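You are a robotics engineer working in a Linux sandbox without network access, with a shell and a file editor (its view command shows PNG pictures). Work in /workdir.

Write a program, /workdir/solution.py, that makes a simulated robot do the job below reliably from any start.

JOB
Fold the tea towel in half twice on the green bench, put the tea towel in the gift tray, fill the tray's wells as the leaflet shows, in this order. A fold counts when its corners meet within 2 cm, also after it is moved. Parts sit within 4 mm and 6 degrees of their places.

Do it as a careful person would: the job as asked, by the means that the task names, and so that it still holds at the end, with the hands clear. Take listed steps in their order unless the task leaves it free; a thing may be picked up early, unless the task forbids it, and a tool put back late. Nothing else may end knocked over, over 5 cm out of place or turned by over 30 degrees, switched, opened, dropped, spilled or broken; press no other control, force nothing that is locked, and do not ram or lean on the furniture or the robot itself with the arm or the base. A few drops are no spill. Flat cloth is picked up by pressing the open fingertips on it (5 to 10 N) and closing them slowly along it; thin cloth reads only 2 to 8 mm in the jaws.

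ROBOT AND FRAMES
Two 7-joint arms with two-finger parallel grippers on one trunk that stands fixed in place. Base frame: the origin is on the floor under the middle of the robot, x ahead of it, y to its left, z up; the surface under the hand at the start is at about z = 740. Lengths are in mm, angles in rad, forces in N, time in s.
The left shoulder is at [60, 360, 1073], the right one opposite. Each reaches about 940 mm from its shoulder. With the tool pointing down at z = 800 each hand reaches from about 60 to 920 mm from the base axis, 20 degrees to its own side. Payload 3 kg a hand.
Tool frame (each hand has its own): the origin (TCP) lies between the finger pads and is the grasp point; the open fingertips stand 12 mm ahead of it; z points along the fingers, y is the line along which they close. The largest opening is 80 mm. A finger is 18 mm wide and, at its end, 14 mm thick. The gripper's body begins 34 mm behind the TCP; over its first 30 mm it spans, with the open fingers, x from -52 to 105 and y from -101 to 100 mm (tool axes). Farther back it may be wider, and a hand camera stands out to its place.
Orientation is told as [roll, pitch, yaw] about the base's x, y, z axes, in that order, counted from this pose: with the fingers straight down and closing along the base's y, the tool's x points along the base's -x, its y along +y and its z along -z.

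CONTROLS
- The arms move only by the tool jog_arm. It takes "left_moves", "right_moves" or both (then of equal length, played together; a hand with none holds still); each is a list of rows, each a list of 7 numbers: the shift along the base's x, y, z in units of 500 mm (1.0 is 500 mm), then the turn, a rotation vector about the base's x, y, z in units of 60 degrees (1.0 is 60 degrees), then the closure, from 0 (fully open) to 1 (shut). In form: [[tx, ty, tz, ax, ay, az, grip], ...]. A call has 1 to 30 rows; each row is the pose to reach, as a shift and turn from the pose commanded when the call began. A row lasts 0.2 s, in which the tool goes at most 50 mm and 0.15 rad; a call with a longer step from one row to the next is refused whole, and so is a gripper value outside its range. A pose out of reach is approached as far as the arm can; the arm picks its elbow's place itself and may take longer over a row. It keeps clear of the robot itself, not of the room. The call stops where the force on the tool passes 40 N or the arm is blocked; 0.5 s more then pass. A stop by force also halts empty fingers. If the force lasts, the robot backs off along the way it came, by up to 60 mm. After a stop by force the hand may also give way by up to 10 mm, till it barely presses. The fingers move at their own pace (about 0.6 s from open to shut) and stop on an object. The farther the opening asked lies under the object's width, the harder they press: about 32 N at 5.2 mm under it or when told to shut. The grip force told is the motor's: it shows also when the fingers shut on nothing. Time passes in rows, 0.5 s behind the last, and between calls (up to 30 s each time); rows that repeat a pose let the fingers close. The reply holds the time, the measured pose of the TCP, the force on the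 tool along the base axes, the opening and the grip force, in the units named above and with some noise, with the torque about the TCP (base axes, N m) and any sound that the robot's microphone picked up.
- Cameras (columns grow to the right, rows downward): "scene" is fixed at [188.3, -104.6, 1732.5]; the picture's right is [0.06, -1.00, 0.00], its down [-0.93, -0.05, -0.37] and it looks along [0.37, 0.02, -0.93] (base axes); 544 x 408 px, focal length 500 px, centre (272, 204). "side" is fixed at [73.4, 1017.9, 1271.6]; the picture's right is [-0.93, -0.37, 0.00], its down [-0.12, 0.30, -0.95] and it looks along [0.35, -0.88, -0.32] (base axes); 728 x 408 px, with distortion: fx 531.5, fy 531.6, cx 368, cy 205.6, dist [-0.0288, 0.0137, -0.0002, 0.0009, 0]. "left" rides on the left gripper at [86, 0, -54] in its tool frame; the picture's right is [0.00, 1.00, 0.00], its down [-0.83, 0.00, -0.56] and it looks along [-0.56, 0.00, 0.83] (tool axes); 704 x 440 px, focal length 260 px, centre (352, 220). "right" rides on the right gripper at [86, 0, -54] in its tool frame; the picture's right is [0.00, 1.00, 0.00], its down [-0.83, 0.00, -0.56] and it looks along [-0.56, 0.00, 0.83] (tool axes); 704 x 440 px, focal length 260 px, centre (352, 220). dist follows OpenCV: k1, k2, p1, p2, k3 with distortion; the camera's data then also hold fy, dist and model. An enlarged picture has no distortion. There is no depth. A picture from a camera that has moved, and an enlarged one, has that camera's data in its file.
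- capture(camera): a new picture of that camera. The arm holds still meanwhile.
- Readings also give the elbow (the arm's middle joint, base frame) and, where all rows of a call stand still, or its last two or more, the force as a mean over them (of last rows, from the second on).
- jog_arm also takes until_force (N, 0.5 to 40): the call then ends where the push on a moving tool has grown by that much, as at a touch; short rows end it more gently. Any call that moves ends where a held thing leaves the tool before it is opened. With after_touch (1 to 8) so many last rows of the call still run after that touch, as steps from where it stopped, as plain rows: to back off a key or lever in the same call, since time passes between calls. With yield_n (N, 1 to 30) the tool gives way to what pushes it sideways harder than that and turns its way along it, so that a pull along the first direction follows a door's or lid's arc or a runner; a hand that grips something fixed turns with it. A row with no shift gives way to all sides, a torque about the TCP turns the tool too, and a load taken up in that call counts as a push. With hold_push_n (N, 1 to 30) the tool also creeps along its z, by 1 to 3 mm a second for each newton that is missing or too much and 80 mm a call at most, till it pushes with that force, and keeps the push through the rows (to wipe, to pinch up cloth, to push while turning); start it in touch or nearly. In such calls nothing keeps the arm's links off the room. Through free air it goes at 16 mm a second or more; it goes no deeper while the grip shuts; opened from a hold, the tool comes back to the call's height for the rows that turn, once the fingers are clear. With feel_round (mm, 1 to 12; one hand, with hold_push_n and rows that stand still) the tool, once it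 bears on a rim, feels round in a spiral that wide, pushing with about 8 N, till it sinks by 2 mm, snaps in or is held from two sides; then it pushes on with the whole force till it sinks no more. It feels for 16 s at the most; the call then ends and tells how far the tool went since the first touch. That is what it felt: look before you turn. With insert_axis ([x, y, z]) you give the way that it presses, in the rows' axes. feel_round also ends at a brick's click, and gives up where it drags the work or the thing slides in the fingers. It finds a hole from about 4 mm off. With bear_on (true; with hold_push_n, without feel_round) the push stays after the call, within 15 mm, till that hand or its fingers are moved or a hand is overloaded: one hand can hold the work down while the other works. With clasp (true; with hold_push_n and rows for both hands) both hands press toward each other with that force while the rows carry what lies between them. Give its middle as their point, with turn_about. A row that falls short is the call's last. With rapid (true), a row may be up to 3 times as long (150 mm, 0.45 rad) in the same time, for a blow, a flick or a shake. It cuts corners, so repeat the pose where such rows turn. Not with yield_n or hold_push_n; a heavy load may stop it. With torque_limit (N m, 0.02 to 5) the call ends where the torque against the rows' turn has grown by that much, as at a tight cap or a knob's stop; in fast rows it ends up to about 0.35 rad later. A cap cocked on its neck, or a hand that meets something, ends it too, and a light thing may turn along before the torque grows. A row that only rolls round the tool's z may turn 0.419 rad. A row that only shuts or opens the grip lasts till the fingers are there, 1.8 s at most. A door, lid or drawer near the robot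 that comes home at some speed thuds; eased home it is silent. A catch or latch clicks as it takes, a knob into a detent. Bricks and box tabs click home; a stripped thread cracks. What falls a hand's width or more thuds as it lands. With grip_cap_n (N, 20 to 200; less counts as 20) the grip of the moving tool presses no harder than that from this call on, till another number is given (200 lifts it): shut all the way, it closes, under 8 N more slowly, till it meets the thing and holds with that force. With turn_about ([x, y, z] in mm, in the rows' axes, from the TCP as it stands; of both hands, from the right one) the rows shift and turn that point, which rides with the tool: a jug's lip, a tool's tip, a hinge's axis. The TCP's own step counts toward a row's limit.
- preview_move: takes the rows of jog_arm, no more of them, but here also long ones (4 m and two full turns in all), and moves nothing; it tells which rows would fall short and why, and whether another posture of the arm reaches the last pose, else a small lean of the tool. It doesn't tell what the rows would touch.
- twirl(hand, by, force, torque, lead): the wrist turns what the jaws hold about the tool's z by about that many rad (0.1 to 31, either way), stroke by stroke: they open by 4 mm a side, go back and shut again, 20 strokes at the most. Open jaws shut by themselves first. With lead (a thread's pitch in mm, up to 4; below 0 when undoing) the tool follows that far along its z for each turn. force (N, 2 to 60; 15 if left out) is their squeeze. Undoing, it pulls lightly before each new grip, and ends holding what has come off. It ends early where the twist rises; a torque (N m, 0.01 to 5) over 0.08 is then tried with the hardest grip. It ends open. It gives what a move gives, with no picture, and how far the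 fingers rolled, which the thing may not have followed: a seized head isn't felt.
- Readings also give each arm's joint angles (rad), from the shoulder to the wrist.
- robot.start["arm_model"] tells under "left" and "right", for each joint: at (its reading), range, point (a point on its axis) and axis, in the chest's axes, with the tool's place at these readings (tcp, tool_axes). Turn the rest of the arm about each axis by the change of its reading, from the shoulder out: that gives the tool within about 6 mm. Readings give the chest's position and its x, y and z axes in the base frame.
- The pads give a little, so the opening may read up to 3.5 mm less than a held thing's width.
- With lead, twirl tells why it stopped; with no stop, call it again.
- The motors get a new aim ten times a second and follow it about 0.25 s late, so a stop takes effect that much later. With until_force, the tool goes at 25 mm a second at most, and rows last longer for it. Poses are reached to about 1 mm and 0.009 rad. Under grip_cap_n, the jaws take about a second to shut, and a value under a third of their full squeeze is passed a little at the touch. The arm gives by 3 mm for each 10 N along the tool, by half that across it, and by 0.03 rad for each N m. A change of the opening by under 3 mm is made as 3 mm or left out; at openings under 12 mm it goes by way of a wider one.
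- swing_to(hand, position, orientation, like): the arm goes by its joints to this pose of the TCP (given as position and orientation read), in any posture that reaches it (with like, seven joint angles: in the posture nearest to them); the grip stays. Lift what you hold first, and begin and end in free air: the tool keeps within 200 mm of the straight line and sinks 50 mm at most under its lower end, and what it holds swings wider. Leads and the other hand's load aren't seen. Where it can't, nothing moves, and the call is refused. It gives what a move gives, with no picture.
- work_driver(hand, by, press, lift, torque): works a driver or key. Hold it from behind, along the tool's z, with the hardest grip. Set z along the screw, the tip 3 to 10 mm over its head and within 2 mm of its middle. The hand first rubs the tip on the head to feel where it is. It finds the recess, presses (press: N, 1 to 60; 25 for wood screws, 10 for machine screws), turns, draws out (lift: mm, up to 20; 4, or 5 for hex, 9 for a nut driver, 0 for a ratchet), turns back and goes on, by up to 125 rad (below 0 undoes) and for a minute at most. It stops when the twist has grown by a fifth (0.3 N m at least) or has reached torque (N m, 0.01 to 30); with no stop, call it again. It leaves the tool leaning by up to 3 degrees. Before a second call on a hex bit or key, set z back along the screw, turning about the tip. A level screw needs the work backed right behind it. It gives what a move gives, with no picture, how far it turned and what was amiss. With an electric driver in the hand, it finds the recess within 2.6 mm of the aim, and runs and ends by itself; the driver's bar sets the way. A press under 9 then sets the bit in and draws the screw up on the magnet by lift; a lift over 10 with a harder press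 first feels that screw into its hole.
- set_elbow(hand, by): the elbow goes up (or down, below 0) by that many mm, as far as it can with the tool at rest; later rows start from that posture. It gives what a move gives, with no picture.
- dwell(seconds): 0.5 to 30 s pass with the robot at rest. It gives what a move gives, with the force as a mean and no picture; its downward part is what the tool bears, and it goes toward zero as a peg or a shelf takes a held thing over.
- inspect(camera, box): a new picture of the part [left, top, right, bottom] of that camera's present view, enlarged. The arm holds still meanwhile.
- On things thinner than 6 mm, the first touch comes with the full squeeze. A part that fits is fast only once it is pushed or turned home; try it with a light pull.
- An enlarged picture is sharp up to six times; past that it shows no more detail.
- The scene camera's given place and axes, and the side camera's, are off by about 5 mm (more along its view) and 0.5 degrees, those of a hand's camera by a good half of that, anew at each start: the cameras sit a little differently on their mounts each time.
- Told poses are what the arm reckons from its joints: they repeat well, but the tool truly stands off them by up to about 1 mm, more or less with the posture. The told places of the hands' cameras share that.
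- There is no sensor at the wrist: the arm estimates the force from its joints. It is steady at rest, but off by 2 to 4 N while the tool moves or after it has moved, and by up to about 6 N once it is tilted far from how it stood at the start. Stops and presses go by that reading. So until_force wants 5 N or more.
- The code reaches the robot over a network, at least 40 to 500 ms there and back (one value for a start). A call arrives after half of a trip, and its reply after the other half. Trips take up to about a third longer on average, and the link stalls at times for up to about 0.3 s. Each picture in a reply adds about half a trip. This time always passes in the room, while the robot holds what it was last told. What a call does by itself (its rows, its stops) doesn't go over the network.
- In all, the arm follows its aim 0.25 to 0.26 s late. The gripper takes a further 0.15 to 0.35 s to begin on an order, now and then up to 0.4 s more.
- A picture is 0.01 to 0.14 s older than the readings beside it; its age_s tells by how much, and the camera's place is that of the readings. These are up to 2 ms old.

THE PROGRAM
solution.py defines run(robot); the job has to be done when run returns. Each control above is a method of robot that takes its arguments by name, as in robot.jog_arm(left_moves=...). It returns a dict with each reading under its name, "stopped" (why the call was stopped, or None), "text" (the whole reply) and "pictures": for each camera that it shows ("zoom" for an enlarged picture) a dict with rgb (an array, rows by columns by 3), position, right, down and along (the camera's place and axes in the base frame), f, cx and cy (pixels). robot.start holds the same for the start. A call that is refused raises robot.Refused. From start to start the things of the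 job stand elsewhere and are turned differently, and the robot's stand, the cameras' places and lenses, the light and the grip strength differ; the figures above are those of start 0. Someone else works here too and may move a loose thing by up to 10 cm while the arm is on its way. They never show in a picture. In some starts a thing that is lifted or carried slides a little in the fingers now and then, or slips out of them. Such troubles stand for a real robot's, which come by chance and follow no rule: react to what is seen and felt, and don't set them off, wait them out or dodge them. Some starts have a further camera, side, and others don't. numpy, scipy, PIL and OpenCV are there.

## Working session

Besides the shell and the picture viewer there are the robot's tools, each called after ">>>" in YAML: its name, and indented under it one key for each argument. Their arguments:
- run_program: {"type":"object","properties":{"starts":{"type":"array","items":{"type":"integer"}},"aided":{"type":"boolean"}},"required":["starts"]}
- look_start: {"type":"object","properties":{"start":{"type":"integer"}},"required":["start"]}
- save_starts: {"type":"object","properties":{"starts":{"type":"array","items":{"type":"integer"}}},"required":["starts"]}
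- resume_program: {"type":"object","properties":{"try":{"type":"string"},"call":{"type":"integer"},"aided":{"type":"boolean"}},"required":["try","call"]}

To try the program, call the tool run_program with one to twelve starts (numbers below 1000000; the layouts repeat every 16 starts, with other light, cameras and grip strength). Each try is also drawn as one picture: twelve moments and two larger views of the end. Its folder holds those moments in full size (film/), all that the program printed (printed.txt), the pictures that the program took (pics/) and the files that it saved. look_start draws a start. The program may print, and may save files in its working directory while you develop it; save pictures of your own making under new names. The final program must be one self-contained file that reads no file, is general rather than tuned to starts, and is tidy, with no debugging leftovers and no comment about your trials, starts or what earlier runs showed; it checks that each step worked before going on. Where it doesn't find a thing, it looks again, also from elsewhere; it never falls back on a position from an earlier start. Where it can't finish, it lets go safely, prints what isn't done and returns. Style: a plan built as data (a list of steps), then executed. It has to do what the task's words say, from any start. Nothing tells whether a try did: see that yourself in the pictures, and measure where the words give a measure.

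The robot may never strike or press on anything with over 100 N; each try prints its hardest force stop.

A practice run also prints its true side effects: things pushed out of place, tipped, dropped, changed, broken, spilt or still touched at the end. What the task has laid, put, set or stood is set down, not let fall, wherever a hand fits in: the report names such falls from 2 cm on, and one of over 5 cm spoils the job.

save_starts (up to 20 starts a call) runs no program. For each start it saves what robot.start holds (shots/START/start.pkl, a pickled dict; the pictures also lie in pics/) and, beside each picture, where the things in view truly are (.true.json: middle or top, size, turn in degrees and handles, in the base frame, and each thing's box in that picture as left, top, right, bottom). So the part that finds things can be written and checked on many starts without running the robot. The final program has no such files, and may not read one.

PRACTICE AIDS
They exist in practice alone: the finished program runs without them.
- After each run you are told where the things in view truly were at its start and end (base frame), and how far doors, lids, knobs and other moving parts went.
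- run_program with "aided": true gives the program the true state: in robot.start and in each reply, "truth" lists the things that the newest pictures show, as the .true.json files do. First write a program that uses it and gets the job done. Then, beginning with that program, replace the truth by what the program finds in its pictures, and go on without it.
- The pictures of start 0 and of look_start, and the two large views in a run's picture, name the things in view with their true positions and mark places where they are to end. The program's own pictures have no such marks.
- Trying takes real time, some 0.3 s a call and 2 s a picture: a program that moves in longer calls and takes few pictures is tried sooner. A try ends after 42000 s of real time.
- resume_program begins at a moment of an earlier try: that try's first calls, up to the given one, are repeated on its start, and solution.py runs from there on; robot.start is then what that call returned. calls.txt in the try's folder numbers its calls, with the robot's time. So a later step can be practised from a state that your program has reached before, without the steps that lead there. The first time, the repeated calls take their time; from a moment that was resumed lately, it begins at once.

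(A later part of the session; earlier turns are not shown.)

```bash
cd /workdir && cat src/g_fold.py src/h_pack.py src/i_plan.py
```

```text
class Folder:
    """Lifted by both ends of its middle line, the towel hangs in halves; so it is laid down again."""

    def __init__(self, towel):
        self.towel, self.cell, self.arms = towel, towel.cell, towel.arms
        self.first_fold = vec(max(self.cell.near + 60, 385), max(towel.tray_side + 252, 160))
        self.second_fold = vec(max(self.cell.near + 70, 400), max(towel.tray_side + 197, 70))

    def hems(self, hand):
        """How far the towel reaches to either side of a hand that stands on one of its ends."""
        here = self.arms.aim[hand]
        ahead, aside = np.arange(35.0, 65.0), np.arange(70.0, 185.0, 0.5)
        picture, reaches = self.cell.picture(hand), []
        for side in across(heading(here[3])), -across(heading(here[3])):
            xy = here[:2] + ahead[:, None, None] * heading(here[3]) + aside[:, None] * side
            _, green, _, seen = picture.sample(xy, BENCH + 1.5)
            reaches.append(np.median(aside[np.argmax(seen & (green > 0.105), axis=1)]))
        return np.array(reaches)

    def fold_lengthwise(self, outline, inset=20):
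        towel, (middle, axis, length, _) = self.towel, outline.box()
        spots = []
        for out in -axis, axis:
            centre = np.mean(outline.edges(middle + out * (length / 2 - 45), across(axis)), axis=0)
            spots.append(outline.edges(centre, out)[1] - inset * out)
        pair = Pair.through(*spots, 0, 2.5)
        towel.come_down(pair, 40)
        before = {hand: self.hems(hand) for hand in HANDS}
        towel.pleat(HANDS)
        drawn = np.array([before[hand] - self.hems(hand) for hand in HANDS])
        print(before, drawn)
        if drawn.min() < 8 or drawn.max() > 27 or np.ptp(drawn, axis=1).max() > 9:
            towel.unpleat(HANDS, 46)
            raise Trouble('the pleats for the first fold are lopsided')
        towel.drape(pair, Pair(self.first_fold, 1.75, pair.span, 0), SHORT / 2)

    def fold_across(self, outline, inset=20, opening=80):
        towel, (middle, axis, _, _) = self.towel, outline.box()
        spots = [outline.edges(np.mean(outline.edges(middle + 40 * out, axis), axis=0), out)[1] - inset * out
                 for out in (across(axis), -across(axis))]
        pair = Pair.through(*spots, 0.25, 4.5)
        towel.come_down(pair, opening)
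        towel.pleat(HANDS)
        towel.drape(pair, Pair(self.second_fold, math.pi / 2, pair.span, pair.lean), LONG / 2)

    def put_in_tray(self, outline, tray, inset=20, opening=70):
        towel, (middle, axis, _, _) = self.towel, outline.box()
        axis = axis * math.copysign(1, axis[0])
        spots = [outline.edges(outline.edges(middle + 50 * out, axis)[0] + (opening / 2 - 3) * axis, out)[1] - inset * out
                 for out in (-across(axis), across(axis))]
        pair = Pair.through(*spots, 0.25)
        towel.come_down(pair, opening)
        towel.pleat(HANDS)
        end = Pair(tray.compartment, angle_of(across(tray.along)), pair.span, pair.lean)
        towel.follow(pair.poses(260, 90), end.poses(260, 118, 0.2), step=35, rest=2, within=35)
        towel.check_hold(*HANDS)
        towel.follow(end.poses(185, 118, 0.2), end.poses(150, 98, 0.15), end.poses(85, 34), end.poses(45, -18, 0.2),
                     end.poses(35, -50, 0.2), step=30)
        self.arms.set_jaws(40, *HANDS)
        towel.follow(end.poses(65, -75, 0.2), end.poses(110, -80), step=30, within=40)
        towel.part(end)


def grid(xs, ys, zs):
    return np.array(np.meshgrid(xs, ys, zs)).reshape(3, -1).T


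class Packer:
    """Moves the parts with the right hand, low over the bench and clear of their neighbours."""

    HAND = 'right'
    BITE = 10.0         # how far under a part's top the TCP holds it
    PLAY = 22.0         # how much wider than the top the jaws come down
    BODY = np.vstack([grid(np.linspace(-52, 40, 11), np.linspace(-101, 101, 21), [-34, -70]),
                      grid(np.linspace(45, 105, 7), np.linspace(-30, 30, 7), [-34, -70]),
                      grid(np.linspace(-55, 55, 7), np.linspace(-55, 55, 7), [-110])])

    def __init__(self, cell):
        self.cell, self.arms = cell, cell.arms

    # -- looking

    def survey(self):
        """Looks down from one place after another until the tray and all parts are found."""
        cell = self.cell
        low, high = vec(cell.near + 4, cell.right_edge + 8), vec(cell.near + 700, cell.left_edge - 8)
        self.arms.opening[self.HAND] = 80.0
        cell.travel(left=cell.rest_pose('left'))
        pictures, relief = [], None
        for ahead, aside in [(130, 170), (130, 390), (340, 610), (340, 390), (340, 170), (130, 610),
                             (130, 800), (300, 800), (240, 500), (240, 280), (240, 60), (420, 280)]:
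            xy = vec(cell.near + ahead, cell.right_edge + aside)
            view = airborne(self.HAND, xy, 1100, min(math.pi, easy_yaw(self.HAND, xy) + 2.35))
            view[4] = max(view[4], 0.4)
            if within_reach(self.HAND, view):
                cell.travel(right=view)
                pictures.append(cell.picture(self.HAND))
            if len(pictures) >= 5:
                tray = Tray(pictures, low, high)
                relief = Relief(pictures, low, high, tray, find_parts(pictures, low, high, tray))
                if len(relief.parts) == len(LEAFLET):
                    break
        return relief

    def calibrate(self, tray):
        """Looks at the wells from four sides to learn how the camera sits on its mount."""
        cell = self.cell
        sightings = [[] for _ in tray.wells]
        for turn, height in (2.2, 380), (0.9, 260), (-0.9, 380), (-2.2, 260):
            yaw = easy_yaw(self.HAND, tray.strip) + turn
            cell.travel(right=cell.viewpoint(self.HAND, tray.strip, height, yaw, 0.4))
            picture = cell.picture(self.HAND)
            for mark, well, radius in zip(sightings, tray.wells, WELL_RADII):
                seen = find_circle(picture, well, WELL_RIM, radius, within=15)
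                if seen is not None:
                    mark.append((picture, picture.pixels([*seen, WELL_RIM])))
        if sum(map(len, sightings)) < 11:
            raise Trouble('the wells do not show from all sides')
        cell.mount[self.HAND] = find_mount([mark for mark in sightings if mark], WELL_RIM)

    def pinpoint(self, near, z, radius, yaw, floor, colour=None):
        """The middle of a circle, seen from close above it."""
        self.cell.travel(right=airborne(self.HAND, near, max(z + 90, floor), yaw))
        middle = find_circle(self.cell.picture(self.HAND), near, z, radius, colour)
        if middle is None:
            raise Trouble('something is no longer where it was seen')
        return middle

    # -- room for the hand

    def holding(self, kind, xy, foot, yaw, tilt):
        """The pose that holds a part standing on this level; it leans about the jaws' own line."""
        return pose(xy, foot + kind.height - self.BITE, yaw, tilt * heading(yaw))

    def clearance(self, relief, heights, kind, p):
        inner = kind.radius + self.PLAY / 2
        fingers = np.vstack([grid([-9, 9], [inner, inner + 7, inner + 14], [12]), grid([-9, 9], [inner + 26], [-10])])
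        points = p[:3] + np.vstack([self.BODY, fingers, fingers * [1, -1, 1]]) @ tool_axes(p).T
        return np.min(points[:, 2] - relief.view.at(heights, points[:, :2]))

    def best_hold(self, relief, heights, kind, xy, foot, tilt, wish):
        """The pose with the most room around it, turned as little as may be from a wished yaw."""
        options = []
        for yaw in easy_yaw(self.HAND, xy) + np.linspace(-2.4, 2.4, 33):
            p = self.holding(kind, xy, foot, yaw, tilt)
            if within_reach(self.HAND, p) and within_reach(self.HAND, shifted(p, dz=80)):
                options.append((min(self.clearance(relief, heights, kind, p), 16) - 0.6 * abs(yaw - wish), p))
        return max(options, key=lambda option: option[0], default=(-math.inf, None))

    def choose_holds(self, relief, part, xy, foot):
        """The poses for taking a part and for setting it down, or None where there is no room."""
        heights, options = relief.without(part), []
        for tilt in 0, 0.2, -0.2, 0.3, 0.4, -0.4, 0.5, 0.6, -0.6, -0.75:
            room, place = self.best_hold(relief, heights, part.kind, xy, foot, tilt, 0.0)
            if place is not None:
                room_there, pick = self.best_hold(relief, heights, part.kind, part.xy, part.foot, tilt, place[3])
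                options.append((min(room, room_there), min(room, room_there) - 3 * abs(tilt), pick, place))
        room, _, pick, place = max(options, key=lambda option: option[1], default=(0, 0, None, None))
        return (pick, place) if room > 3 else None

    def low_way(self, relief, part, pick, place):
        """From above one pose to above the other, round tall things and low over the rest."""
        heights, tilt = relief.without(part), pick[4:] @ heading(pick[3])
        rim = np.array([(part.kind.girth + 10) * heading(angle) for angle in np.arange(12) * math.pi / 6])
        options = []
        for lane in [], [place[1] + 150], [place[1] - 150]:
            corners = np.array([pick[:2], *[(x, y) for y in lane for x in (pick[0], place[0])], place[:2]])
            gone = np.cumsum([0, *np.linalg.norm(np.diff(corners, axis=0), axis=1) + 1])
            way, lifts = [], []
            for s in np.linspace(0, 1, 4 + round(max(gone[-1] / 20, abs(place[3] - pick[3]) / 0.08))):
                xy = vec(*[np.interp(s * gone[-1], gone, values) for values in corners.T])
                way.append(self.holding(part.kind, xy, BENCH, np.interp(s, [0.15, 0.8], [pick[3], place[3]]), tilt))
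                lifts.append(max(relief.view.at(heights, xy + rim).max() - BENCH + 16,
                                 10 - self.clearance(relief, heights, part.kind, way[-1])))
            way = [shifted(p, dz=lift) for p, lift in zip(way, ndimage.maximum_filter1d(lifts, 5))]
            options.append((max(lifts) + gone[-1] / 10 + 100 * sum(not within_reach(self.HAND, p) for p in way), way))
        return min(options, key=lambda option: option[0])[1]

    # -- the hand on the parts

    def check_hold(self, kind):
        if abs(self.arms.width(self.HAND) - 2 * kind.radius) > 6:
            raise Trouble(f'the {kind.name} is not between the fingers')

    def bring(self, relief, part, pick, place):
        """Takes a part and brings it to just above its place."""
        arms, kind = self.arms, part.kind
        floor = max(p.foot + p.kind.height for p in relief.parts if norm(p.xy - part.xy) < 170) + 25
        arms.opening[self.HAND] = 2 * kind.radius + self.PLAY
        pick[:2] = self.pinpoint(part.xy, part.foot + kind.height, kind.radius, pick[3], floor, kind.colour)
        arms.go(right=[at_height(pick, arms.aim[self.HAND][2]), shifted(pick, dz=self.BITE + 22)])
        if arms.move(step=5, options={'until_force': 10}, right=pick):
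            raise Trouble(f'the hand met something at the {kind.name}')
        arms.set_jaws(0, self.HAND)
        self.check_hold(kind)
        arms.go(step=30, right=self.low_way(relief, part, pick, place), rest=1)
        self.check_hold(kind)

    def lower(self, place):
        """Goes down until the part bears on something; tells how far above its place that is."""
        for force in 6, 10:
            self.arms.move(step=4, options={'until_force': force}, right=shifted(place, dz=-5))
            short = self.arms.measured(self.HAND)[2] - place[2]
            if short < 3:
                break
        return short

    def release(self, kind):
        arms = self.arms
        arms.set_jaws(2 * kind.radius + self.PLAY, self.HAND)
        arms.move(step=30, right=shifted(arms.aim[self.HAND], dz=70))

    def set_aside(self, relief, part):
        """Stands a part on the free strip to the right of the tray; tells whether there was room."""
        cell = self.cell
        spots = grid(np.arange(cell.near + 70, cell.near + 450, 20), cell.right_edge + vec(80, 110), [0])[:, :2]
        room = ndimage.distance_transform_edt(relief.without(part) < BENCH + 5) * relief.view.step
        spots = [xy for xy in spots if 340 < norm(xy - SHOULDER[self.HAND]) < 700]
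        for xy in sorted(spots, key=lambda xy: 0.02 * abs(xy[0] - cell.near - 330) - min(relief.view.at(room, xy), 105))[:6]:
            holds = self.choose_holds(relief, part, xy, BENCH)
            if holds:
                self.bring(relief, part, *holds)
                self.lower(holds[1])
                self.release(part.kind)
                return True
        return False

    def seat(self, relief, part, well, holds):
        """Brings a part to its well and feels it in."""
        arms, (pick, place) = self.arms, holds
        place[:2] = self.pinpoint(relief.tray.wells[well], WELL_RIM, WELL_RADII[well], place[3], 940)
        self.bring(relief, part, pick, place)
        short = self.lower(place)
        if short > 3:
            arms.jog({self.HAND: [(arms.aim[self.HAND], 0)] * 3}, hold_push_n=12, feel_round=4, insert_axis=[0, 0, -1])
        self.release(part.kind)


class Job:
    """The steps of the plan; each one looks before it acts and checks what it has done."""

    def __init__(self, robot):
        self.cell = Cell(robot)
        self.packer = Packer(self.cell)
        self.towel = self.spreader = self.folder = self.outline = self.tray = None
        self.insets = itertools.cycle((20, 28, 14))

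    def look_round(self):
        self.cell.survey()
        self.tray = self.packer.survey().tray
        self.packer.calibrate(self.tray)
        self.towel = Towel(self.cell, self.tray)
        self.spreader, self.folder = Spreader(self.towel), Folder(self.towel)

    def is_in_the_way(self, part):
        depth, y = part.xy[0] - self.cell.near, part.xy[1]
        return (y > self.towel.right_y - 150 or y > self.towel.tray_side - 60 and depth < 440
                or part.kind is FLASK and depth < 400 and y > self.tray.compartment[1] - 200)

    def clear_bench(self):
        for _ in range(len(LEAFLET) + 1):
            relief = self.packer.survey()
            self.tray = relief.tray
            parts = sorted(filter(self.is_in_the_way, relief.parts), key=lambda part: (-part.kind.height, -part.xy[1]))
            if not any(self.packer.set_aside(relief, part) for part in parts):
                return

    def spread(self):
        self.outline = self.spreader.spread()

    def fold_lengthwise(self):
        self.folder.fold_lengthwise(self.outline, next(self.insets))
        self.outline = self.towel.overview(self.folder.first_fold + vec(80, 0))
        self.check_size('the first fold', LONG, SHORT / 2)

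    def fold_across(self):
        self.folder.fold_across(self.outline)
        self.outline = self.towel.overview(self.folder.second_fold + vec(110, 0))
        self.check_size('the second fold', LONG / 2, SHORT / 2)

    def check_size(self, fold, length, width):
        seen = self.outline.box()[2:]
        if not (-10 < seen[0] - length < 35 and -10 < seen[1] - width < 25):
            raise Trouble(f'after {fold} the towel measures {seen[0]:.0f} by {seen[1]:.0f} mm')

    def put_in_tray(self):
        self.folder.put_in_tray(self.outline, self.tray)

    def let_go(self):
        if self.towel:
            self.towel.put_down()
        for hand in HANDS:
            self.cell.rest(hand)


# What a step is for, what it does, how many steps to go back where it fails, and how often.
Step = namedtuple('Step', 'goal action back tries')

PLAN = [
    Step('find the bench and the tray', Job.look_round, 0, 3),
    Step('stand the parts clear of the folding place', Job.clear_bench, 0, 6),
    Step('spread the towel', Job.spread, 0, 2),
    Step('fold the towel lengthwise', Job.fold_lengthwise, 1, 12),
    Step('fold the towel across', Job.fold_across, 2, 8),
    Step('put the towel in the tray', Job.put_in_tray, 3, 5),
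]


def run(robot):
    job, failures, at = Job(robot), Counter(), 0
    while at < len(PLAN):
        step = PLAN[at]
        try:
            step.action(job)
            at += 1
        except (Trouble, robot.Refused) as trouble:
            print(f'Could not {step.goal}: {trouble}.')
            job.let_go()
            failures[at] += 1
            if failures[at] == step.tries:
                print('Not done:', '; '.join(step.goal for step in PLAN[at:]))
                return
            at -= step.back
    print('The job is done.')
```

```bash
cd /workdir && cat src/b_see.py src/c_parts.py; cat exp/dbg.py exp/common.py exp/w1.py exp/u4.py exp/p1.py; cat lg.sh views.py
```

```text
# ---------------------------------------------------------------- pictures

class Picture:
    """A hand camera's picture, with colours measured against the bench's green."""

    def __init__(self, data, opening=80.0, cast=None, mount=np.zeros(6)):
        self.told = np.array([data[key] for key in ('position', 'right', 'down', 'along')], float)
        self.remount(mount)
        self.f, self.centre = float(data['f']), vec(data['cx'], data['cy'])
        self.rgb = np.asarray(data['rgb'])[..., :3]
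        red, green, blue = np.log(cv2.GaussianBlur(self.rgb.astype(np.float32), (0, 0), 0.7) + 5).T
        self.colours = np.stack([(red + green + blue) / 3, green - (red + blue) / 2, blue - red]).T.copy()
        bench = (np.abs(self.colours[..., 1] - 0.21) < 0.08) & (np.abs(self.colours[..., 2] + 0.05) < 0.25)
        if cast is None or bench.mean() > 0.15:
            cast = np.median(self.colours[bench], axis=0) - vec(0, 0.21, 0) if bench.any() else vec(4.6, 0, 0)
        self.cast = cast
        self.colours -= cast.astype(np.float32)
        rows, columns = np.indices(self.rgb.shape[:2])
        side, low = np.abs(columns - self.centre[0]) / self.f, (rows - self.centre[1]) / self.f
        fingers = (low > 0.27) & (side > opening / 200 - 0.04) & (side < opening / 200 + 0.8 * low)
        self.clear = (~fingers & (low < 0.78)).astype(np.float32)

    def remount(self, mount):
        """Corrects the camera's told place by a shift and a turn in its own axes."""
        self.position = self.told[0] + mount[:3] @ self.told[1:]
        self.axes = Rotation.from_rotvec(mount[3:]).as_matrix() @ self.told[1:]

    def pixels(self, points):
        seen = (np.asarray(points, float) - self.position) @ self.axes.T
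        return self.centre + self.f * seen[..., :2] / np.maximum(seen[..., 2:], 1e-3)

    def on_level(self, pixels, z):
        rays = (np.asarray(pixels, float) - self.centre) / self.f @ self.axes[:2] + self.axes[2]
        return (self.position + rays * (z - self.position[2]) / rays[..., 2:])[..., :2]

    def sample(self, xy, z):
        """Lightness, greenness, blueness and visibility at a 2-d array of places."""
        points = np.concatenate([xy, np.broadcast_to(z, xy.shape[:-1])[..., None]], axis=-1)
        at = np.clip(self.pixels(points) - 0.5, -9999, 9999).astype(np.float32)
        colours = cv2.remap(self.colours, at, None, cv2.INTER_LINEAR)
        return (*colours.transpose(2, 0, 1), cv2.remap(self.clear, at, None, cv2.INTER_LINEAR) > 0.99)


class TopView:
    """A picture redrawn as seen from straight above, on one level."""

    def __init__(self, picture, low, high, z=BENCH + 2, step=2.0):
        self.low, self.step = np.asarray(low, float), step
        self.xy = np.stack(np.meshgrid(np.arange(low[0], high[0], step),
                                       np.arange(low[1], high[1], step), indexing='ij'), axis=-1)
        self.light, self.green, self.blue, self.seen = picture.sample(self.xy, z)

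    def disc(self, radius):
        size = 2 * max(1, round(radius / self.step)) + 1
        return cv2.getStructuringElement(cv2.MORPH_ELLIPSE, (size, size))

    def grow(self, mask, by):
        change = cv2.dilate if by > 0 else cv2.erode
        return change(mask.astype(np.uint8), self.disc(abs(by))) > 0

    def at(self, layer, xy):
        index = np.round((np.asarray(xy) - self.low) / self.step).astype(int)
        index = np.clip(index, 0, np.array(layer.shape) - 1)
        return layer[index[..., 0], index[..., 1]]

    def bench(self):
        return self.seen & (np.abs(self.green - 0.21) < 0.09) & (np.abs(self.blue) < 0.2)

    def circles(self, radius):
        """How much of a circle's edge shows around each place: 1 for all the way round."""
        edges = sum((ndimage.sobel(layer, 0) + 1j * ndimage.sobel(layer, 1)) ** 2
                    for layer in (self.light, 2 * self.green, self.blue)) / (8 * self.step) ** 2
        edges *= self.seen / (np.abs(edges) + 0.02 ** 2)
        steps = np.arange(-round(radius / self.step) - 3, round(radius / self.step) + 4) * self.step
        offsets = steps[:, None] + 1j * steps
        ring = np.exp(-((np.abs(offsets) - radius) / self.step) ** 2)
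        return signal.fftconvolve(edges, ring / ring.sum() * np.exp(-2j * np.angle(offsets)), 'same').real

    def share(self, mask, radius):
        """The part of a disc around each place that the mask covers."""
        disc = self.disc(radius).astype(np.float32)
        return cv2.filter2D(mask.astype(np.float32), -1, disc / disc.sum())

    def towel(self):
        """The largest patch that is not green and is crossed by blue stripes."""
        plain = self.seen & (self.green < 0.105) & (self.blue > -0.4)
        white = ndimage.minimum_filter(np.where(plain, self.blue, 9), round(30 / self.step))
        stripes = plain & (self.blue > 0.06) & (self.blue > white + 0.14) & (white < 0.08)
        stripes = self.grow(self.grow(stripes, -1), 1)
        woven = self.grow(self.grow(stripes, 32), -8)
        patches, count = ndimage.label(self.grow(self.grow(plain & woven, -2), 2))
        if not count:
            return patches > 0
        best = np.argmax(ndimage.sum(stripes, patches, range(1, count + 1))) + 1
        return ndimage.binary_fill_holes(self.grow(self.grow(patches == best, 4), -4))


def find_bench(pictures):
    """The x of the bench's near edge and the y of its left and right edges."""
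    views = [TopView(p, (100, -1000), (1000, 1000), BENCH, 4.0) for p in pictures]
    patches, count = ndimage.label(views[0].grow(np.any([v.bench() for v in views], axis=0), -4))
    if not count:
        raise Trouble('the green bench is not in view')
    top = patches == np.argmax(np.bincount(patches.ravel())[1:]) + 1
    x, y = views[0].xy[:, 0, 0], views[0].xy[0, :, 1]
    near = np.median(x[top.argmax(axis=0)][top.any(axis=0)]) + 8
    front = top[(x > near + 20) & (x < near + 250)]
    return near, np.median(y[::-1][front[:, ::-1].argmax(axis=1)]) - 4, np.median(y[front.argmax(axis=1)]) + 2


def find_mount(sightings, z):
    """The camera's correction that makes all sightings (picture, pixel) of each mark agree."""
    def misfit(mount):
        gaps = [mount / np.repeat([8.0, 0.015], 3)]
        for mark in sightings:
            for picture, _ in mark:
                picture.remount(mount)
            places = np.array([picture.on_level(pixel, z) for picture, pixel in mark])
            gaps.append((places - places.mean(axis=0)).ravel())
        return np.concatenate(gaps)

    return optimize.least_squares(misfit, np.zeros(6), x_scale=np.repeat([1, 0.002], 3), loss='soft_l1').x


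# ---------------------------------------------------------------- the parts and the tray

# A part is known by its round top: that circle's radius, its height and its colour.
Kind = namedtuple('Kind', 'name radius height girth colour')
Part = namedtuple('Part', 'kind xy foot')

FLASK = Kind('pocket flask', 16.4, 159.0, 24.5,
             lambda v: (np.abs(v.green - 0.02) < 0.09) & (np.abs(v.blue) < 0.15) & (v.light > -0.3))
TIN = Kind('tea tin', 21.4, 68.7, 21.5, lambda v: (v.blue < -0.7) & (v.green > 0.17))
CUP = Kind('copper cup', 24.6, 61.0, 25.5, lambda v: (v.green < 0.13) & (v.blue < 0.15))

# The leaflet: with the wells on the right they hold, from the far end, these parts.
LEAFLET = (FLASK, TIN, CUP, CUP)
WELL_RADII = (24.7, 21.1, 22.0, 22.0)
WELL_PITCH = 68.0
TRAY_FLOOR, WELL_RIM, TRAY_RIM = BENCH + 4, BENCH + 25, BENCH + 35


def find_circle(picture, near, z, radius, colour=None, within=12.0):
    """The middle of a level circle that lies close to a place, or None."""
    view = TopView(picture, near - radius - within - 8, near + radius + within + 8, z, 0.7)
    score = view.circles(radius) * (np.linalg.norm(view.xy - near, axis=-1) < within)
    peak = np.maximum(score - 0.8 * score.max(), 0)
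    if score.max() < 0.42:
        return None
    middle = view.low + view.step * vec(*ndimage.center_of_mass(peak))
    if colour and colour(view)[np.linalg.norm(view.xy - middle, axis=-1) < radius - 4].mean() < 0.6:
        return None
    return middle


def find_parts(pictures, low, high, tray):
    """The upright parts whose tops show at the same place in two pictures."""
    parts = []
    for kind in dict.fromkeys(LEAFLET):
        views = [TopView(picture, low, high, BENCH + 2 + kind.height) for picture in pictures]
        scores = [v.circles(kind.radius) * v.share(v.seen & kind.colour(v), kind.radius - 4) for v in views]
        agreed = np.sort([ndimage.maximum_filter(score, 3) for score in scores], axis=0)[-2]
        total = np.sum(scores, axis=0)
        for _ in range(LEAFLET.count(kind)):
            if agreed.max() > 0.36:
                best = np.unravel_index(np.argmax(total * (agreed > 0.9 * agreed.max())), total.shape)
                xy = views[0].xy[best]
                parts.append(Part(kind, xy, TRAY_FLOOR if tray.covers(xy) else BENCH))
                agreed[np.linalg.norm(views[0].xy - xy, axis=-1) < 45] = 0
    return parts


class Tray:
    """The gift tray, found by its teal strip of wells."""

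    def __init__(self, pictures, low, high):
        views = [TopView(picture, low, high, WELL_RIM) for picture in pictures]
        view = views[0]
        teal = sum(v.seen & (np.abs(v.blue - 0.35) < 0.15) & (np.abs(v.green - 0.17) < 0.08) for v in views)
        patches, count = ndimage.label(view.grow(teal >= 2, 6))
        strip = (teal >= 2) & (patches == 1 + np.argmax(np.bincount(patches.ravel(), minlength=2)[1:]))
        if not count or strip.sum() < 500:
            raise Trouble('the gift tray is not in view')
        middle, sides, degrees = cv2.minAreaRect(view.xy[strip].astype(np.float32))
        if not (255 < max(sides) < 290 and 55 < min(sides) < 95):
            raise Trouble('the gift tray is not wholly in view')
        self.strip = vec(*middle)
        self.along = heading(math.radians(degrees) + (0 if sides[0] > sides[1] else math.pi / 2))
        green = np.any([v.bench() for v in views], axis=0)
        beside = self.strip + np.linspace(-90, 90, 10)[:, None] * self.along
        if view.at(green, beside + 110 * across(self.along)).sum() > view.at(green, beside - 110 * across(self.along)).sum():
            self.along = -self.along
        self.wells = [self.strip + (1.5 - i) * WELL_PITCH * self.along for i in range(len(LEAFLET))]
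        self.compartment = self.strip + 139 * across(self.along)

    def covers(self, xy, margin=0.0):
        offsets = xy - self.strip
        return ((np.abs(offsets @ self.along) < 140 + margin)
                & (np.abs(offsets @ across(self.along) - 102) < 143 + margin))

    def corners(self):
        return np.array([self.strip + a * self.along + b * across(self.along) for a in (-140, 140) for b in (-41, 245)])

    def holds(self, part, well, within=12.0):
        return part.kind is LEAFLET[well] and norm(part.xy - self.wells[well]) < within


class Relief:
    """How high the things on the bench stand, for keeping the hand off them."""

    def __init__(self, pictures, low, high, tray, parts):
        views = [TopView(picture, low, high, BENCH, 4.0) for picture in pictures]
        self.view = view = views[0]
        self.tray, self.parts = tray, parts
        known = tray.covers(view.xy, 12) | np.any([v.bench() for v in views], axis=0)
        for part in parts:
            known |= np.linalg.norm(view.xy - part.xy, axis=-1) < 60
        towel = view.grow(np.any([v.towel() for v in views], axis=0), 8) & ~known
        other = view.grow(view.grow(view.grow(~known & ~towel, -8), 40), -32)
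        sloping = np.minimum(260, 10 + 2.2 * view.step * ndimage.distance_transform_edt(other))
        self.fixed = BENCH + np.maximum(other * sloping, 60 * towel)
        self.fixed[tray.covers(view.xy, 3)] = TRAY_RIM

    def without(self, taken):
        """The heights with one part taken away; they fall off steeply beside each thing."""
        heights = self.fixed
        for part in self.parts:
            if part is not taken:
                gap = np.linalg.norm(self.view.xy - part.xy, axis=-1) - part.kind.girth - 3
                heights = np.maximum(heights, part.foot + part.kind.height - 8 * np.maximum(gap, 0))
        return heights

import traceback
class Spy:
    """development only: logs every call"""
    def __init__(s,robot):
        s.r=robot; s.Refused=robot.Refused; s.t=0; s.start=robot.start; s.n=0; s.log=open('log.txt','w'); s.cor=None; s.T={}; s.note(robot.start,'start')
    def note(s,l,name):
        f=lambda v:'['+' '.join(f'{x:.0f}' for x in v)+']'
        st=[x.name for x in traceback.extract_stack()[4:-2] if x.name not in('jog','move','go','call','run','picture','<lambda>','g','real_run')]
        t=f"{s.n} {name} {'>'.join(st[-3:])}"
        s.t=l.get('time',s.t)
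        if 'time' in l: t+=f" t={l['time']:.0f} {l['stopped'] or ''}"+''.join(f" | {h[0]} {f(l[h+'_position'])} F{f(l[h+'_ft_force'])} w{l[h+'_width']} J{','.join(f'{x:.1f}' for x in np.array(l[h+'_joint angles'])[[0,1,2,4,6]])}" for h in ('left','right'))
        if 'out of reach' in l.get('text',''): t+=' REACH '+' '.join(x for x in l['text'].split('\n') if 'out of reach' in x)[:200]
        tt={}
        for th in l.get('truth',[]) or []:
            tt.setdefault(th['name'],[]).append(th)
            if th['name']=='tea towel':
                c=np.array(th['own_corners'])
                if s.cor is None or np.abs(c-s.cor).max()>1: t+='\n      '+' '.join(f(x) for x in c)+f" open {th['lies_open']} top {th['top_z']}"
                s.cor=c; s.open=th['lies_open']
        s.T.update(tt)
        s.log.write(t+'\n'); s.log.flush()
    def __getattr__(s,name):
        def call(**k):
            s.n+=1; l=getattr(s.r,name)(**k); s.note(l,name); return l
        return call
    def say(s,tag):
        c=s.cor
        t=f"#{s.n} {tag} open {s.open} z{c[:,2].astype(int)-740} sides {[round(norm(c[i]-c[(i+1)%4])) for i in range(4)]} diag {round(norm(c[0]-c[2]))} {round(norm(c[1]-c[3]))}"
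        print(t); s.log.write(t+'\n'); s.log.flush()
def spy_views(robot,t):
    views=[]; pic=t.cell.picture; last={}
    def picture(h): last['p']=pic(h); return last['p']
    t.cell.picture=picture
    def keep(o,tag):
        p=last['p']; m=o.box()[0]; v=TopView(p,m-(200,265),m+(200,265),step=2.0)
        at=(p.pixels(np.dstack([v.xy,np.full(v.xy.shape[:2],742)]))-0.5).clip(-9999,9999).astype(np.float32)
        im=np.clip(cv2.remap(np.ascontiguousarray(p.rgb),at,None,cv2.INTER_LINEAR)*1.2,0,255).astype(np.uint8)[:200,:265].copy()
        if robot.cor is not None:
            for c in robot.cor: i=(c[:2]-v.low)/2; cv2.circle(im,(int(i[1]),int(i[0])),3,(255,0,0),-1)
        im=np.ascontiguousarray(im[::-1,::-1]); cv2.putText(im,f'#{robot.n} {tag}',(3,12),0,0.42,(255,255,0)); views.append(im)
        cv2.imwrite('views.png',np.hstack(views)[...,::-1])
    return keep
class Enough(BaseException): pass
def flat(robot):
    c=robot.cor; i=np.argsort(c[:,0]); n=c[i[:2]][np.argsort(c[i[:2],1])]; f=c[i[2:]][np.argsort(c[i[2:],1])]; d=lambda a,b:norm((a-b)[:2])
    return f"N{450-d(*n):.0f} F{450-d(*f):.0f} R{320-d(n[0],f[0]):.0f} L{320-d(n[1],f[1]):.0f} z{(np.r_[n[:,2],f[:,2]]-741).astype(int).tolist()}".replace(', ',',')
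def gap(robot):
    c=robot.cor; d=np.sort(np.linalg.norm(c[:,None]-c[None],axis=-1)[np.triu_indices(4,1)])
    if d[-1]>200: o=c[np.argsort(c[:,1])]; return f"GAPS {d[0]:.0f} {d[1]:.0f} "+' '.join(str((q[np.argmax(q[:,2])]-q[np.argmin(q[:,2])]).round().astype(int).tolist()) for q in (o[:2],o[2:])).replace(', ',',')
    o=c[np.argsort(c[:,2])]; return f"GAP {d[-1]:.0f} "+str((o-vec(*c.mean(0)[:2],740)).round().astype(int).tolist()).replace(', ',',')
def hook(obj,name,before=None,after=None):
    f=getattr(obj,name)
    def g(*a,**k):
        if before: before(*a,**k)
        r=f(*a,**k)
        if after: after(r,*a,**k)
        return r
    setattr(obj,name,g)
def spied(robot,cap=1e9):
    """development only: logs the steps against the truth"""
    robot=Spy(robot); global print
    print=lambda *a:(robot.log.write(f'## #{robot.n} {robot.t:.0f}s '+' '.join(str(x) for x in a).replace('\n','').replace('array','')+'\n'),robot.log.flush())
    np.set_printoptions(precision=1,suppress=True); S={'last':'start'}
    def keep(t,o,tag):
        S['keep'](o,tag)
    def init(r,t,*a): S['keep']=spy_views(robot,t)
    hook(Towel,'__init__',after=init)
    true=lambda f:f(robot) if robot.cor is not None else ''
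    def found(o,t):
        _,_,L,W=o.box(); print(f"{S['last']} {L:.0f}x{W:.0f} a{o.area/1440:.0f} k{[round(x) for x in o.lacks()]}".replace(', ',','),true(flat),'FLAT'*bool(o.lies_flat())); keep(t,o,S['last'])
        if robot.t>cap: raise Enough
    hook(Towel,'find',after=found)
    for n in 'open_out','turn_over','lay_afresh','fetch': hook(Spreader,n,before=lambda *a,n=n:S.update(last=n))
    hook(Spreader,'draw_diagonal',after=lambda r,*a:print(f' diag {r:.0f}'))
    def sized(j,fold,*a):
        S['last']=fold[4:]; print(fold[4:],np.round(j.outline.box()[2:]),true(gap)); keep(j.towel,j.outline,fold[4:])
    hook(Job,'check_size',before=sized)
    hook(Towel,'drape',before=lambda t,*a:print(' pleats',[t.arms.width(h) for h in HANDS]))
    return robot,S,true
def resumed(robot,near,by,cap=1e9):
    robot,S,true=spied(robot,cap); j=Job(robot); c=j.cell; c.near,c.left_edge,c.right_edge=near,by+640,by-640; c.arms.opening.update(left=80,right=80)
    T=Tray.__new__(Tray); T.strip=vec(near+170,by-382); T.along=vec(1,0); T.compartment=T.strip+(0,139); T.wells=[T.strip+(1.5-i)*WELL_PITCH*T.along for i in range(4)]
    j.tray=T; j.towel=Towel(c,T); j.spreader,j.folder=Spreader(j.towel),Folder(j.towel)
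    return robot,j,true
real_run=run
def run(robot):
    robot,S,true=spied(robot,900)
    def shots(j,xy,tag):
        c=j.cell; c.travel(left=c.rest_pose('left'),right=c.viewpoint('right',xy,230,0,0.67)); c.picture('right'); robot.inspect(camera='right',box=[177,80,527,300]); print(tag,true(gap))
    hook(Folder,'put_in_tray',before=lambda f,o,t:shots(f,o.middle,'SHOT'),after=lambda r,f,o,t:shots(f,t.compartment,'TRAY'))
    try: real_run(robot)
    except Enough: print('enough')
    except Exception: print('CRASH',traceback.format_exc()[-600:])
def run(robot):
    robot,j,true=resumed(robot,330,-50); t,s=j.towel,j.spreader
    try:
        s.lay_afresh(t.find(),40); s.turn_over(t.find(),46); s.lay_afresh(t.find(),40); t.find()
    except Exception: print('CRASH',traceback.format_exc()[-600:])
def run(robot):
    robot=Spy(robot); cell=Cell(robot); A=cell.arms; cell.survey(); t=Towel(cell); K=Packer(cell)
    say=lambda s:(robot.log.write(f'## #{robot.n} {s}\n'),robot.log.flush())
    def errs(R):
        say('survey '+' '.join(f"{p.kind.name[-3:]}{min((p.xy-x['centre'][:2] for x in robot.T[p.kind.name]),key=norm).round()}" for p in R.parts)+f" tray {(R.tray.compartment-[x for x in robot.T['gift tray'] if 'top' in x][0]['top'][:2]).round()}")
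    R=K.survey(); errs(R); K.calibrate(R.tray); say(f"mount {cell.mount['right'].round(4).tolist()}")
    pp=K.pinpoint
    def pin(near,z,*a,**k):
        m=pp(near,z,*a,**k); tt=[x for x in robot.T['gift tray'] if 'top' in x][0]['top']
        c=[vec(*x['centre'][:2]) for n in(FLASK,TIN,CUP) for x in robot.T[n.name]] if z!=WELL_RIM else [vec(tt[0]+102-68*i,tt[1]-139) for i in range(4)]
        say(f"  pin z{z:.0f} err {min((m-q for q in c),key=norm).round(1)}"); return m
    K.pinpoint=pin
    ch=K.choose_holds
    def choose(R,part,xy,foot):
        h=ch(R,part,xy,foot); say(f"  holds {part.kind.name} "+('None' if h is None else f"{h[0].round(2).tolist()} {h[1].round(2).tolist()}")); return h
    K.choose_holds=choose
    lo=K.lower
    def lower(p):
        s=lo(p); say(f"  lower short {s:.1f} w{A.width('right')}"); return s
    K.lower=lower
    for _ in range(9):
        try:
            R=K.survey(); errs(R)
            way=[p for p in R.parts if p.xy[0]<cell.near+440 and p.xy[1]>t.right_y-140]
            if way: K.set_aside(R,max(way,key=lambda p:(p.kind.height,p.xy[1]))); continue
            todo=[w for w in range(4) if not any(R.tray.holds(p,w) for p in R.parts)]
            if not todo: say('DONE'); break
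            w=todo[0]; part=[p for p in R.parts if p.kind is LEAFLET[w] and not any(R.tray.holds(p,i) for i in range(4))][0]
            h=K.choose_holds(R,part,R.tray.wells[w],TRAY_FLOOR)
            if h: K.seat(R,part,w,h)
            else: K.set_aside(R,part)
        except Trouble as e:
            say('TROUBLE '+str(e)); A.set_jaws(80,'right'); A.move(right=shifted(A.aim['right'],dz=100))
    for n in (FLASK,TIN,CUP): say(str([(x['centre'],x['tilt']) for x in robot.T[n.name]]))
#!/bin/bash
# lg.sh run [starts...]
cd /workdir; r=$1; shift; ds=$(ls -d runs/${r}_start*); [ $# -gt 0 ] && ds=$(for s in "$@"; do echo runs/${r}_start$s; done)
for d in $ds; do echo "= ${d##*start}"; grep '^##' $d/log.txt | cut -c4-${W:-150} | sed -e 's/While spreading the towel: /! /; s/the towel //; s/lay_afresh/LAY/; s/turn_over/TURN/; s/open_out/OPEN/' | awk '/ diag /{d=d" d"$4;next} / pleats \[/{d=d" p"$4$5;next} {sub(/ [0-9]+s/,"");print $0 d; d=""}'; done
# views.py run cols [starts]
import sys,glob,cv2,numpy as np
cols=int(sys.argv[2]); rows=[]
for f in sorted(glob.glob(f'/workdir/runs/{sys.argv[1]}_start*/views.png')):
    s=f.split('start')[1].split('/')[0]
    if len(sys.argv)>3 and s not in sys.argv[3].split(','): continue
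    im=cv2.imread(f); n=im.shape[1]//265; im=np.hstack([im,np.zeros((200,265*(-n%cols),3),np.uint8)])
    for k in range(0,im.shape[1],265*cols): r=im[:,k:k+265*cols].copy(); cv2.putText(r,s,(3,195),0,0.6,(255,255,255),2); rows.append(r)
cv2.imwrite('/workdir/v/a.png',np.vstack(rows)); print(len(rows))
```

```bash
cd /workdir && grep -n "def spread" -A 32 runs/059_start0/solution.py | head -60; grep -n "def near_corners" -A 75 runs/059_start0/solution.py
```

```text
836:    def spread(self, passes=30):
837-        towel, laid, troubles = self.towel, False, 0
838-        for _ in range(passes):
839-            outline = towel.find()
840-            if outline.lies_flat() and norm(outline.middle - towel.middle) < 90:
841-                return outline
842-            try:
843-                if outline.middle[1] < towel.tray_side + 60:
844-                    self.fetch(outline)
845-                elif troubles > 2 or not self.hem_is_in_front(outline):
846-                    self.open_out(outline, troubles)
847-                    laid = False
848-                elif laid:
849-                    self.turn_over(outline)
850-                    laid = False
851-                else:
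852-                    self.lay_afresh(outline)
853-                    laid = True
854-                troubles = 0
855-            except Trouble as trouble:
856-                print(f'While spreading the towel: {trouble}.')
857-                troubles += 1
858-                towel.put_down()
859-        raise Trouble('the towel does not come to lie flat')
860-
861-    def fetch(self, outline):
862-        """Brings the towel back from the tray's side of the bench."""
863-        self.cell.rest('left')
864-        spot = outline.thickest() + self.choices.uniform(-12, 12, 2)
865-        self.towel.pinch({'right': Pinch(spot, vec(0, 1), 70.0, vec(0, 1))}, 18)
866-        self.arms.rise(80, 'right')
867-        self.towel.put_down()
868-
--
1256:    def spread(self):
1257-        self.outline = self.spreader.spread()
1258-
1259-    def fold_lengthwise(self):
1260-        self.folder.fold_lengthwise(self.outline, next(self.insets))
1261-        self.outline = self.towel.overview(self.folder.first_fold + vec(80, 0))
1262-        self.check_size('the first fold', LONG, SHORT / 2)
1263-
1264-    def fold_across(self):
1265-        self.folder.fold_across(self.outline)
1266-        self.outline = self.towel.overview(self.folder.second_fold + vec(110, 0))
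1267-        self.check_size('the second fold', LONG / 2, SHORT / 2)
1268-
1269-    def check_size(self, fold, length, width):
1270-        seen = self.outline.box()[2:]
1271-        if not (-10 < seen[0] - length < 35 and -10 < seen[1] - width < 25):
1272-            raise Trouble(f'after {fold} the towel measures {seen[0]:.0f} by {seen[1]:.0f} mm')
1273-
1274-    def put_in_tray(self):
1275-        self.folder.put_in_tray(self.outline, self.tray)
1276-
1277-    def let_go(self):
1278-        if self.towel:
1279-            self.towel.put_down()
1280-        for hand in HANDS:
1281-            self.cell.rest(hand)
946:    def near_corners(self, outline):
947-        return {hand: outline.tip(unit(vec(-1, 0) + 0.8 * OUTWARDS[hand])) for hand in HANDS}
948-
949-    def hem_is_in_front(self, outline):
950-        corners = self.near_corners(outline)
951-        hem = corners['left'][0] - corners['right'][0]
952-        return (outline.area > 0.62 * LONG * SHORT and 400 < norm(hem) < 475 and abs(hem[0]) < 0.45 * hem[1]
953-                and min(tip[0] for tip, _ in corners.values()) > self.cell.near)
954-
955-    def lay_afresh(self, outline):
956-        """Hangs the towel from its near corners, lays it again and strokes those corners out."""
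957-        towel, corners = self.towel, self.near_corners(outline)
958-        along = unit(corners['left'][0] - corners['right'][0])
959-        looks = {hand: nearest_turn(angle_of(across(along)), easy_yaw(hand, tip), math.pi)
960-                 for hand, (tip, _) in corners.items()}
961-        outlines = towel.close_look({hand: tip + 40 * inwards for hand, (tip, inwards) in corners.items()}, looks)
962-        pinches, depth = {}, self.choices.uniform(37, 43)
963-        for hand, (tip, inwards) in corners.items():
964-            tip, inwards = outlines[hand].tip(-inwards, tip, 45)
965-            spot, _ = outlines[hand].cross_section(tip + depth * inwards, across(inwards))
966-            pinches[hand] = Pinch(spot, across(inwards), 44.0, along if hand == 'right' else -along)
967-        towel.stretch_and_lay(towel.pinch(pinches), -1, 30, 420)
968-        towel.press({hand: [(OUTWARDS[hand] * slide, 40.0) for slide in np.linspace(0, 25, 7)] for hand in HANDS},
969-                    push=5.0, settle=3)
970-        self.arms.rise(50, *HANDS)
971-
972-    def turn_over(self, outline):
973-        """Turns what is tucked under to the top, where it falls open as the towel is laid."""
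974-        towel, (middle, axis, length, _) = self.towel, outline.box()
975-        spots = []
976-        for out in -axis, axis:
977-            on_line = outline.edges(middle + out * (length / 2 - 70), across(axis))[1] - self.FLAP * across(axis)
978-            spots.append(outline.edges(on_line, out)[1] - self.choices.uniform(18, 26) * out)
979-        pair = Pair.through(*spots, 0)
980-        towel.come_down(pair, 42)
981-        towel.pleat(HANDS, 4)
982-        if min(self.arms.width(hand) for hand in HANDS) < 1.4:
983-            towel.unpleat(HANDS, 46)
984-            raise Trouble('the towel is not between the fingers')
985-        body = SHORT - self.FLAP
986-        end = Pair(vec(max(self.cell.near + 70, 305) + body, towel.middle[1]), math.pi / 2, pair.span, 0)
987-        towel.drape(pair, end, body, -1)
988-
989-
990-class Folder:
991-    """Lifted by both ends of its middle line, the towel hangs in halves; so it is laid down again."""
992-
993-    def __init__(self, towel):
994-        self.towel, self.cell, self.arms = towel, towel.cell, towel.arms
995-        self.first_fold = vec(max(self.cell.near + 60, 385), max(towel.tray_side + 252, 160))
996-        self.second_fold = vec(max(self.cell.near + 70, 400), max(towel.tray_side + 197, 70))
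997-
998-    def hems(self, hand):
999-        """How far the towel reaches to either side of a hand that stands on one of its ends."""
1000-        here = self.arms.aim[hand]
1001-        ahead, aside = np.arange(35.0, 65.0), np.arange(70.0, 185.0, 0.5)
1002-        picture, reaches = self.cell.picture(hand), []
1003-        for side in across(heading(here[3])), -across(heading(here[3])):
1004-            xy = here[:2] + ahead[:, None, None] * heading(here[3]) + aside[:, None] * side
1005-            _, green, _, seen = picture.sample(xy, BENCH + 1.5)
1006-            reaches.append(np.median(aside[np.argmax(seen & (green > 0.105), axis=1)]))
1007-        return np.array(reaches)
1008-
1009-    def fold_lengthwise(self, outline, inset=20):
1010-        towel, (middle, axis, length, _) = self.towel, outline.box()
1011-        spots = []
1012-        for out in -axis, axis:
1013-            centre = np.mean(outline.edges(middle + out * (length / 2 - 45), across(axis)), axis=0)
1014-            spots.append(outline.edges(centre, out)[1] - inset * out)
1015-        pair = Pair.through(*spots, 0, 2.5)
1016-        towel.come_down(pair, 40)
1017-        before = {hand: self.hems(hand) for hand in HANDS}
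1018-        towel.pleat(HANDS)
1019-        drawn = np.array([before[hand] - self.hems(hand) for hand in HANDS])
1020-        print(before, drawn)
1021-        if drawn.min() < 8 or drawn.max() > 27 or np.ptp(drawn, axis=1).max() > 9:
```

```bash
cd /workdir && ls -t v | head -40; ls data pics shots | head -60; ls runs | awk -F_ '{print $1}' | uniq -c | tail -40 | tr '\n' ' '; nproc; grep -l "leaflet" exp/*.py
```

```text
a.png
towels.png
scenes1.png
scenes0.png
data:
028_start1
028_start10
028_start11
028_start12
028_start14
028_start2
028_start3
028_start5
028_start7
028_start8
030_start22
031_start22
033_start22

pics:

shots:
0
1
10
11
12
13
14
15
2
3
4
5
6
7
8
9
      1 022       8 023       8 024       8 025       8 026       1 027      10 028       3 029       1 030       1 031       1 032       1 033       1 034       1 035       1 036       1 037       1 038       1 039       1 040       1 041       1 042       1 043       1 044       1 045       1 046       1 047       1 048       1 049       1 050       1 051       1 052       4 053       8 054       1 055       1 056       1 057       1 058       8 059       1 060       1 061 2
```

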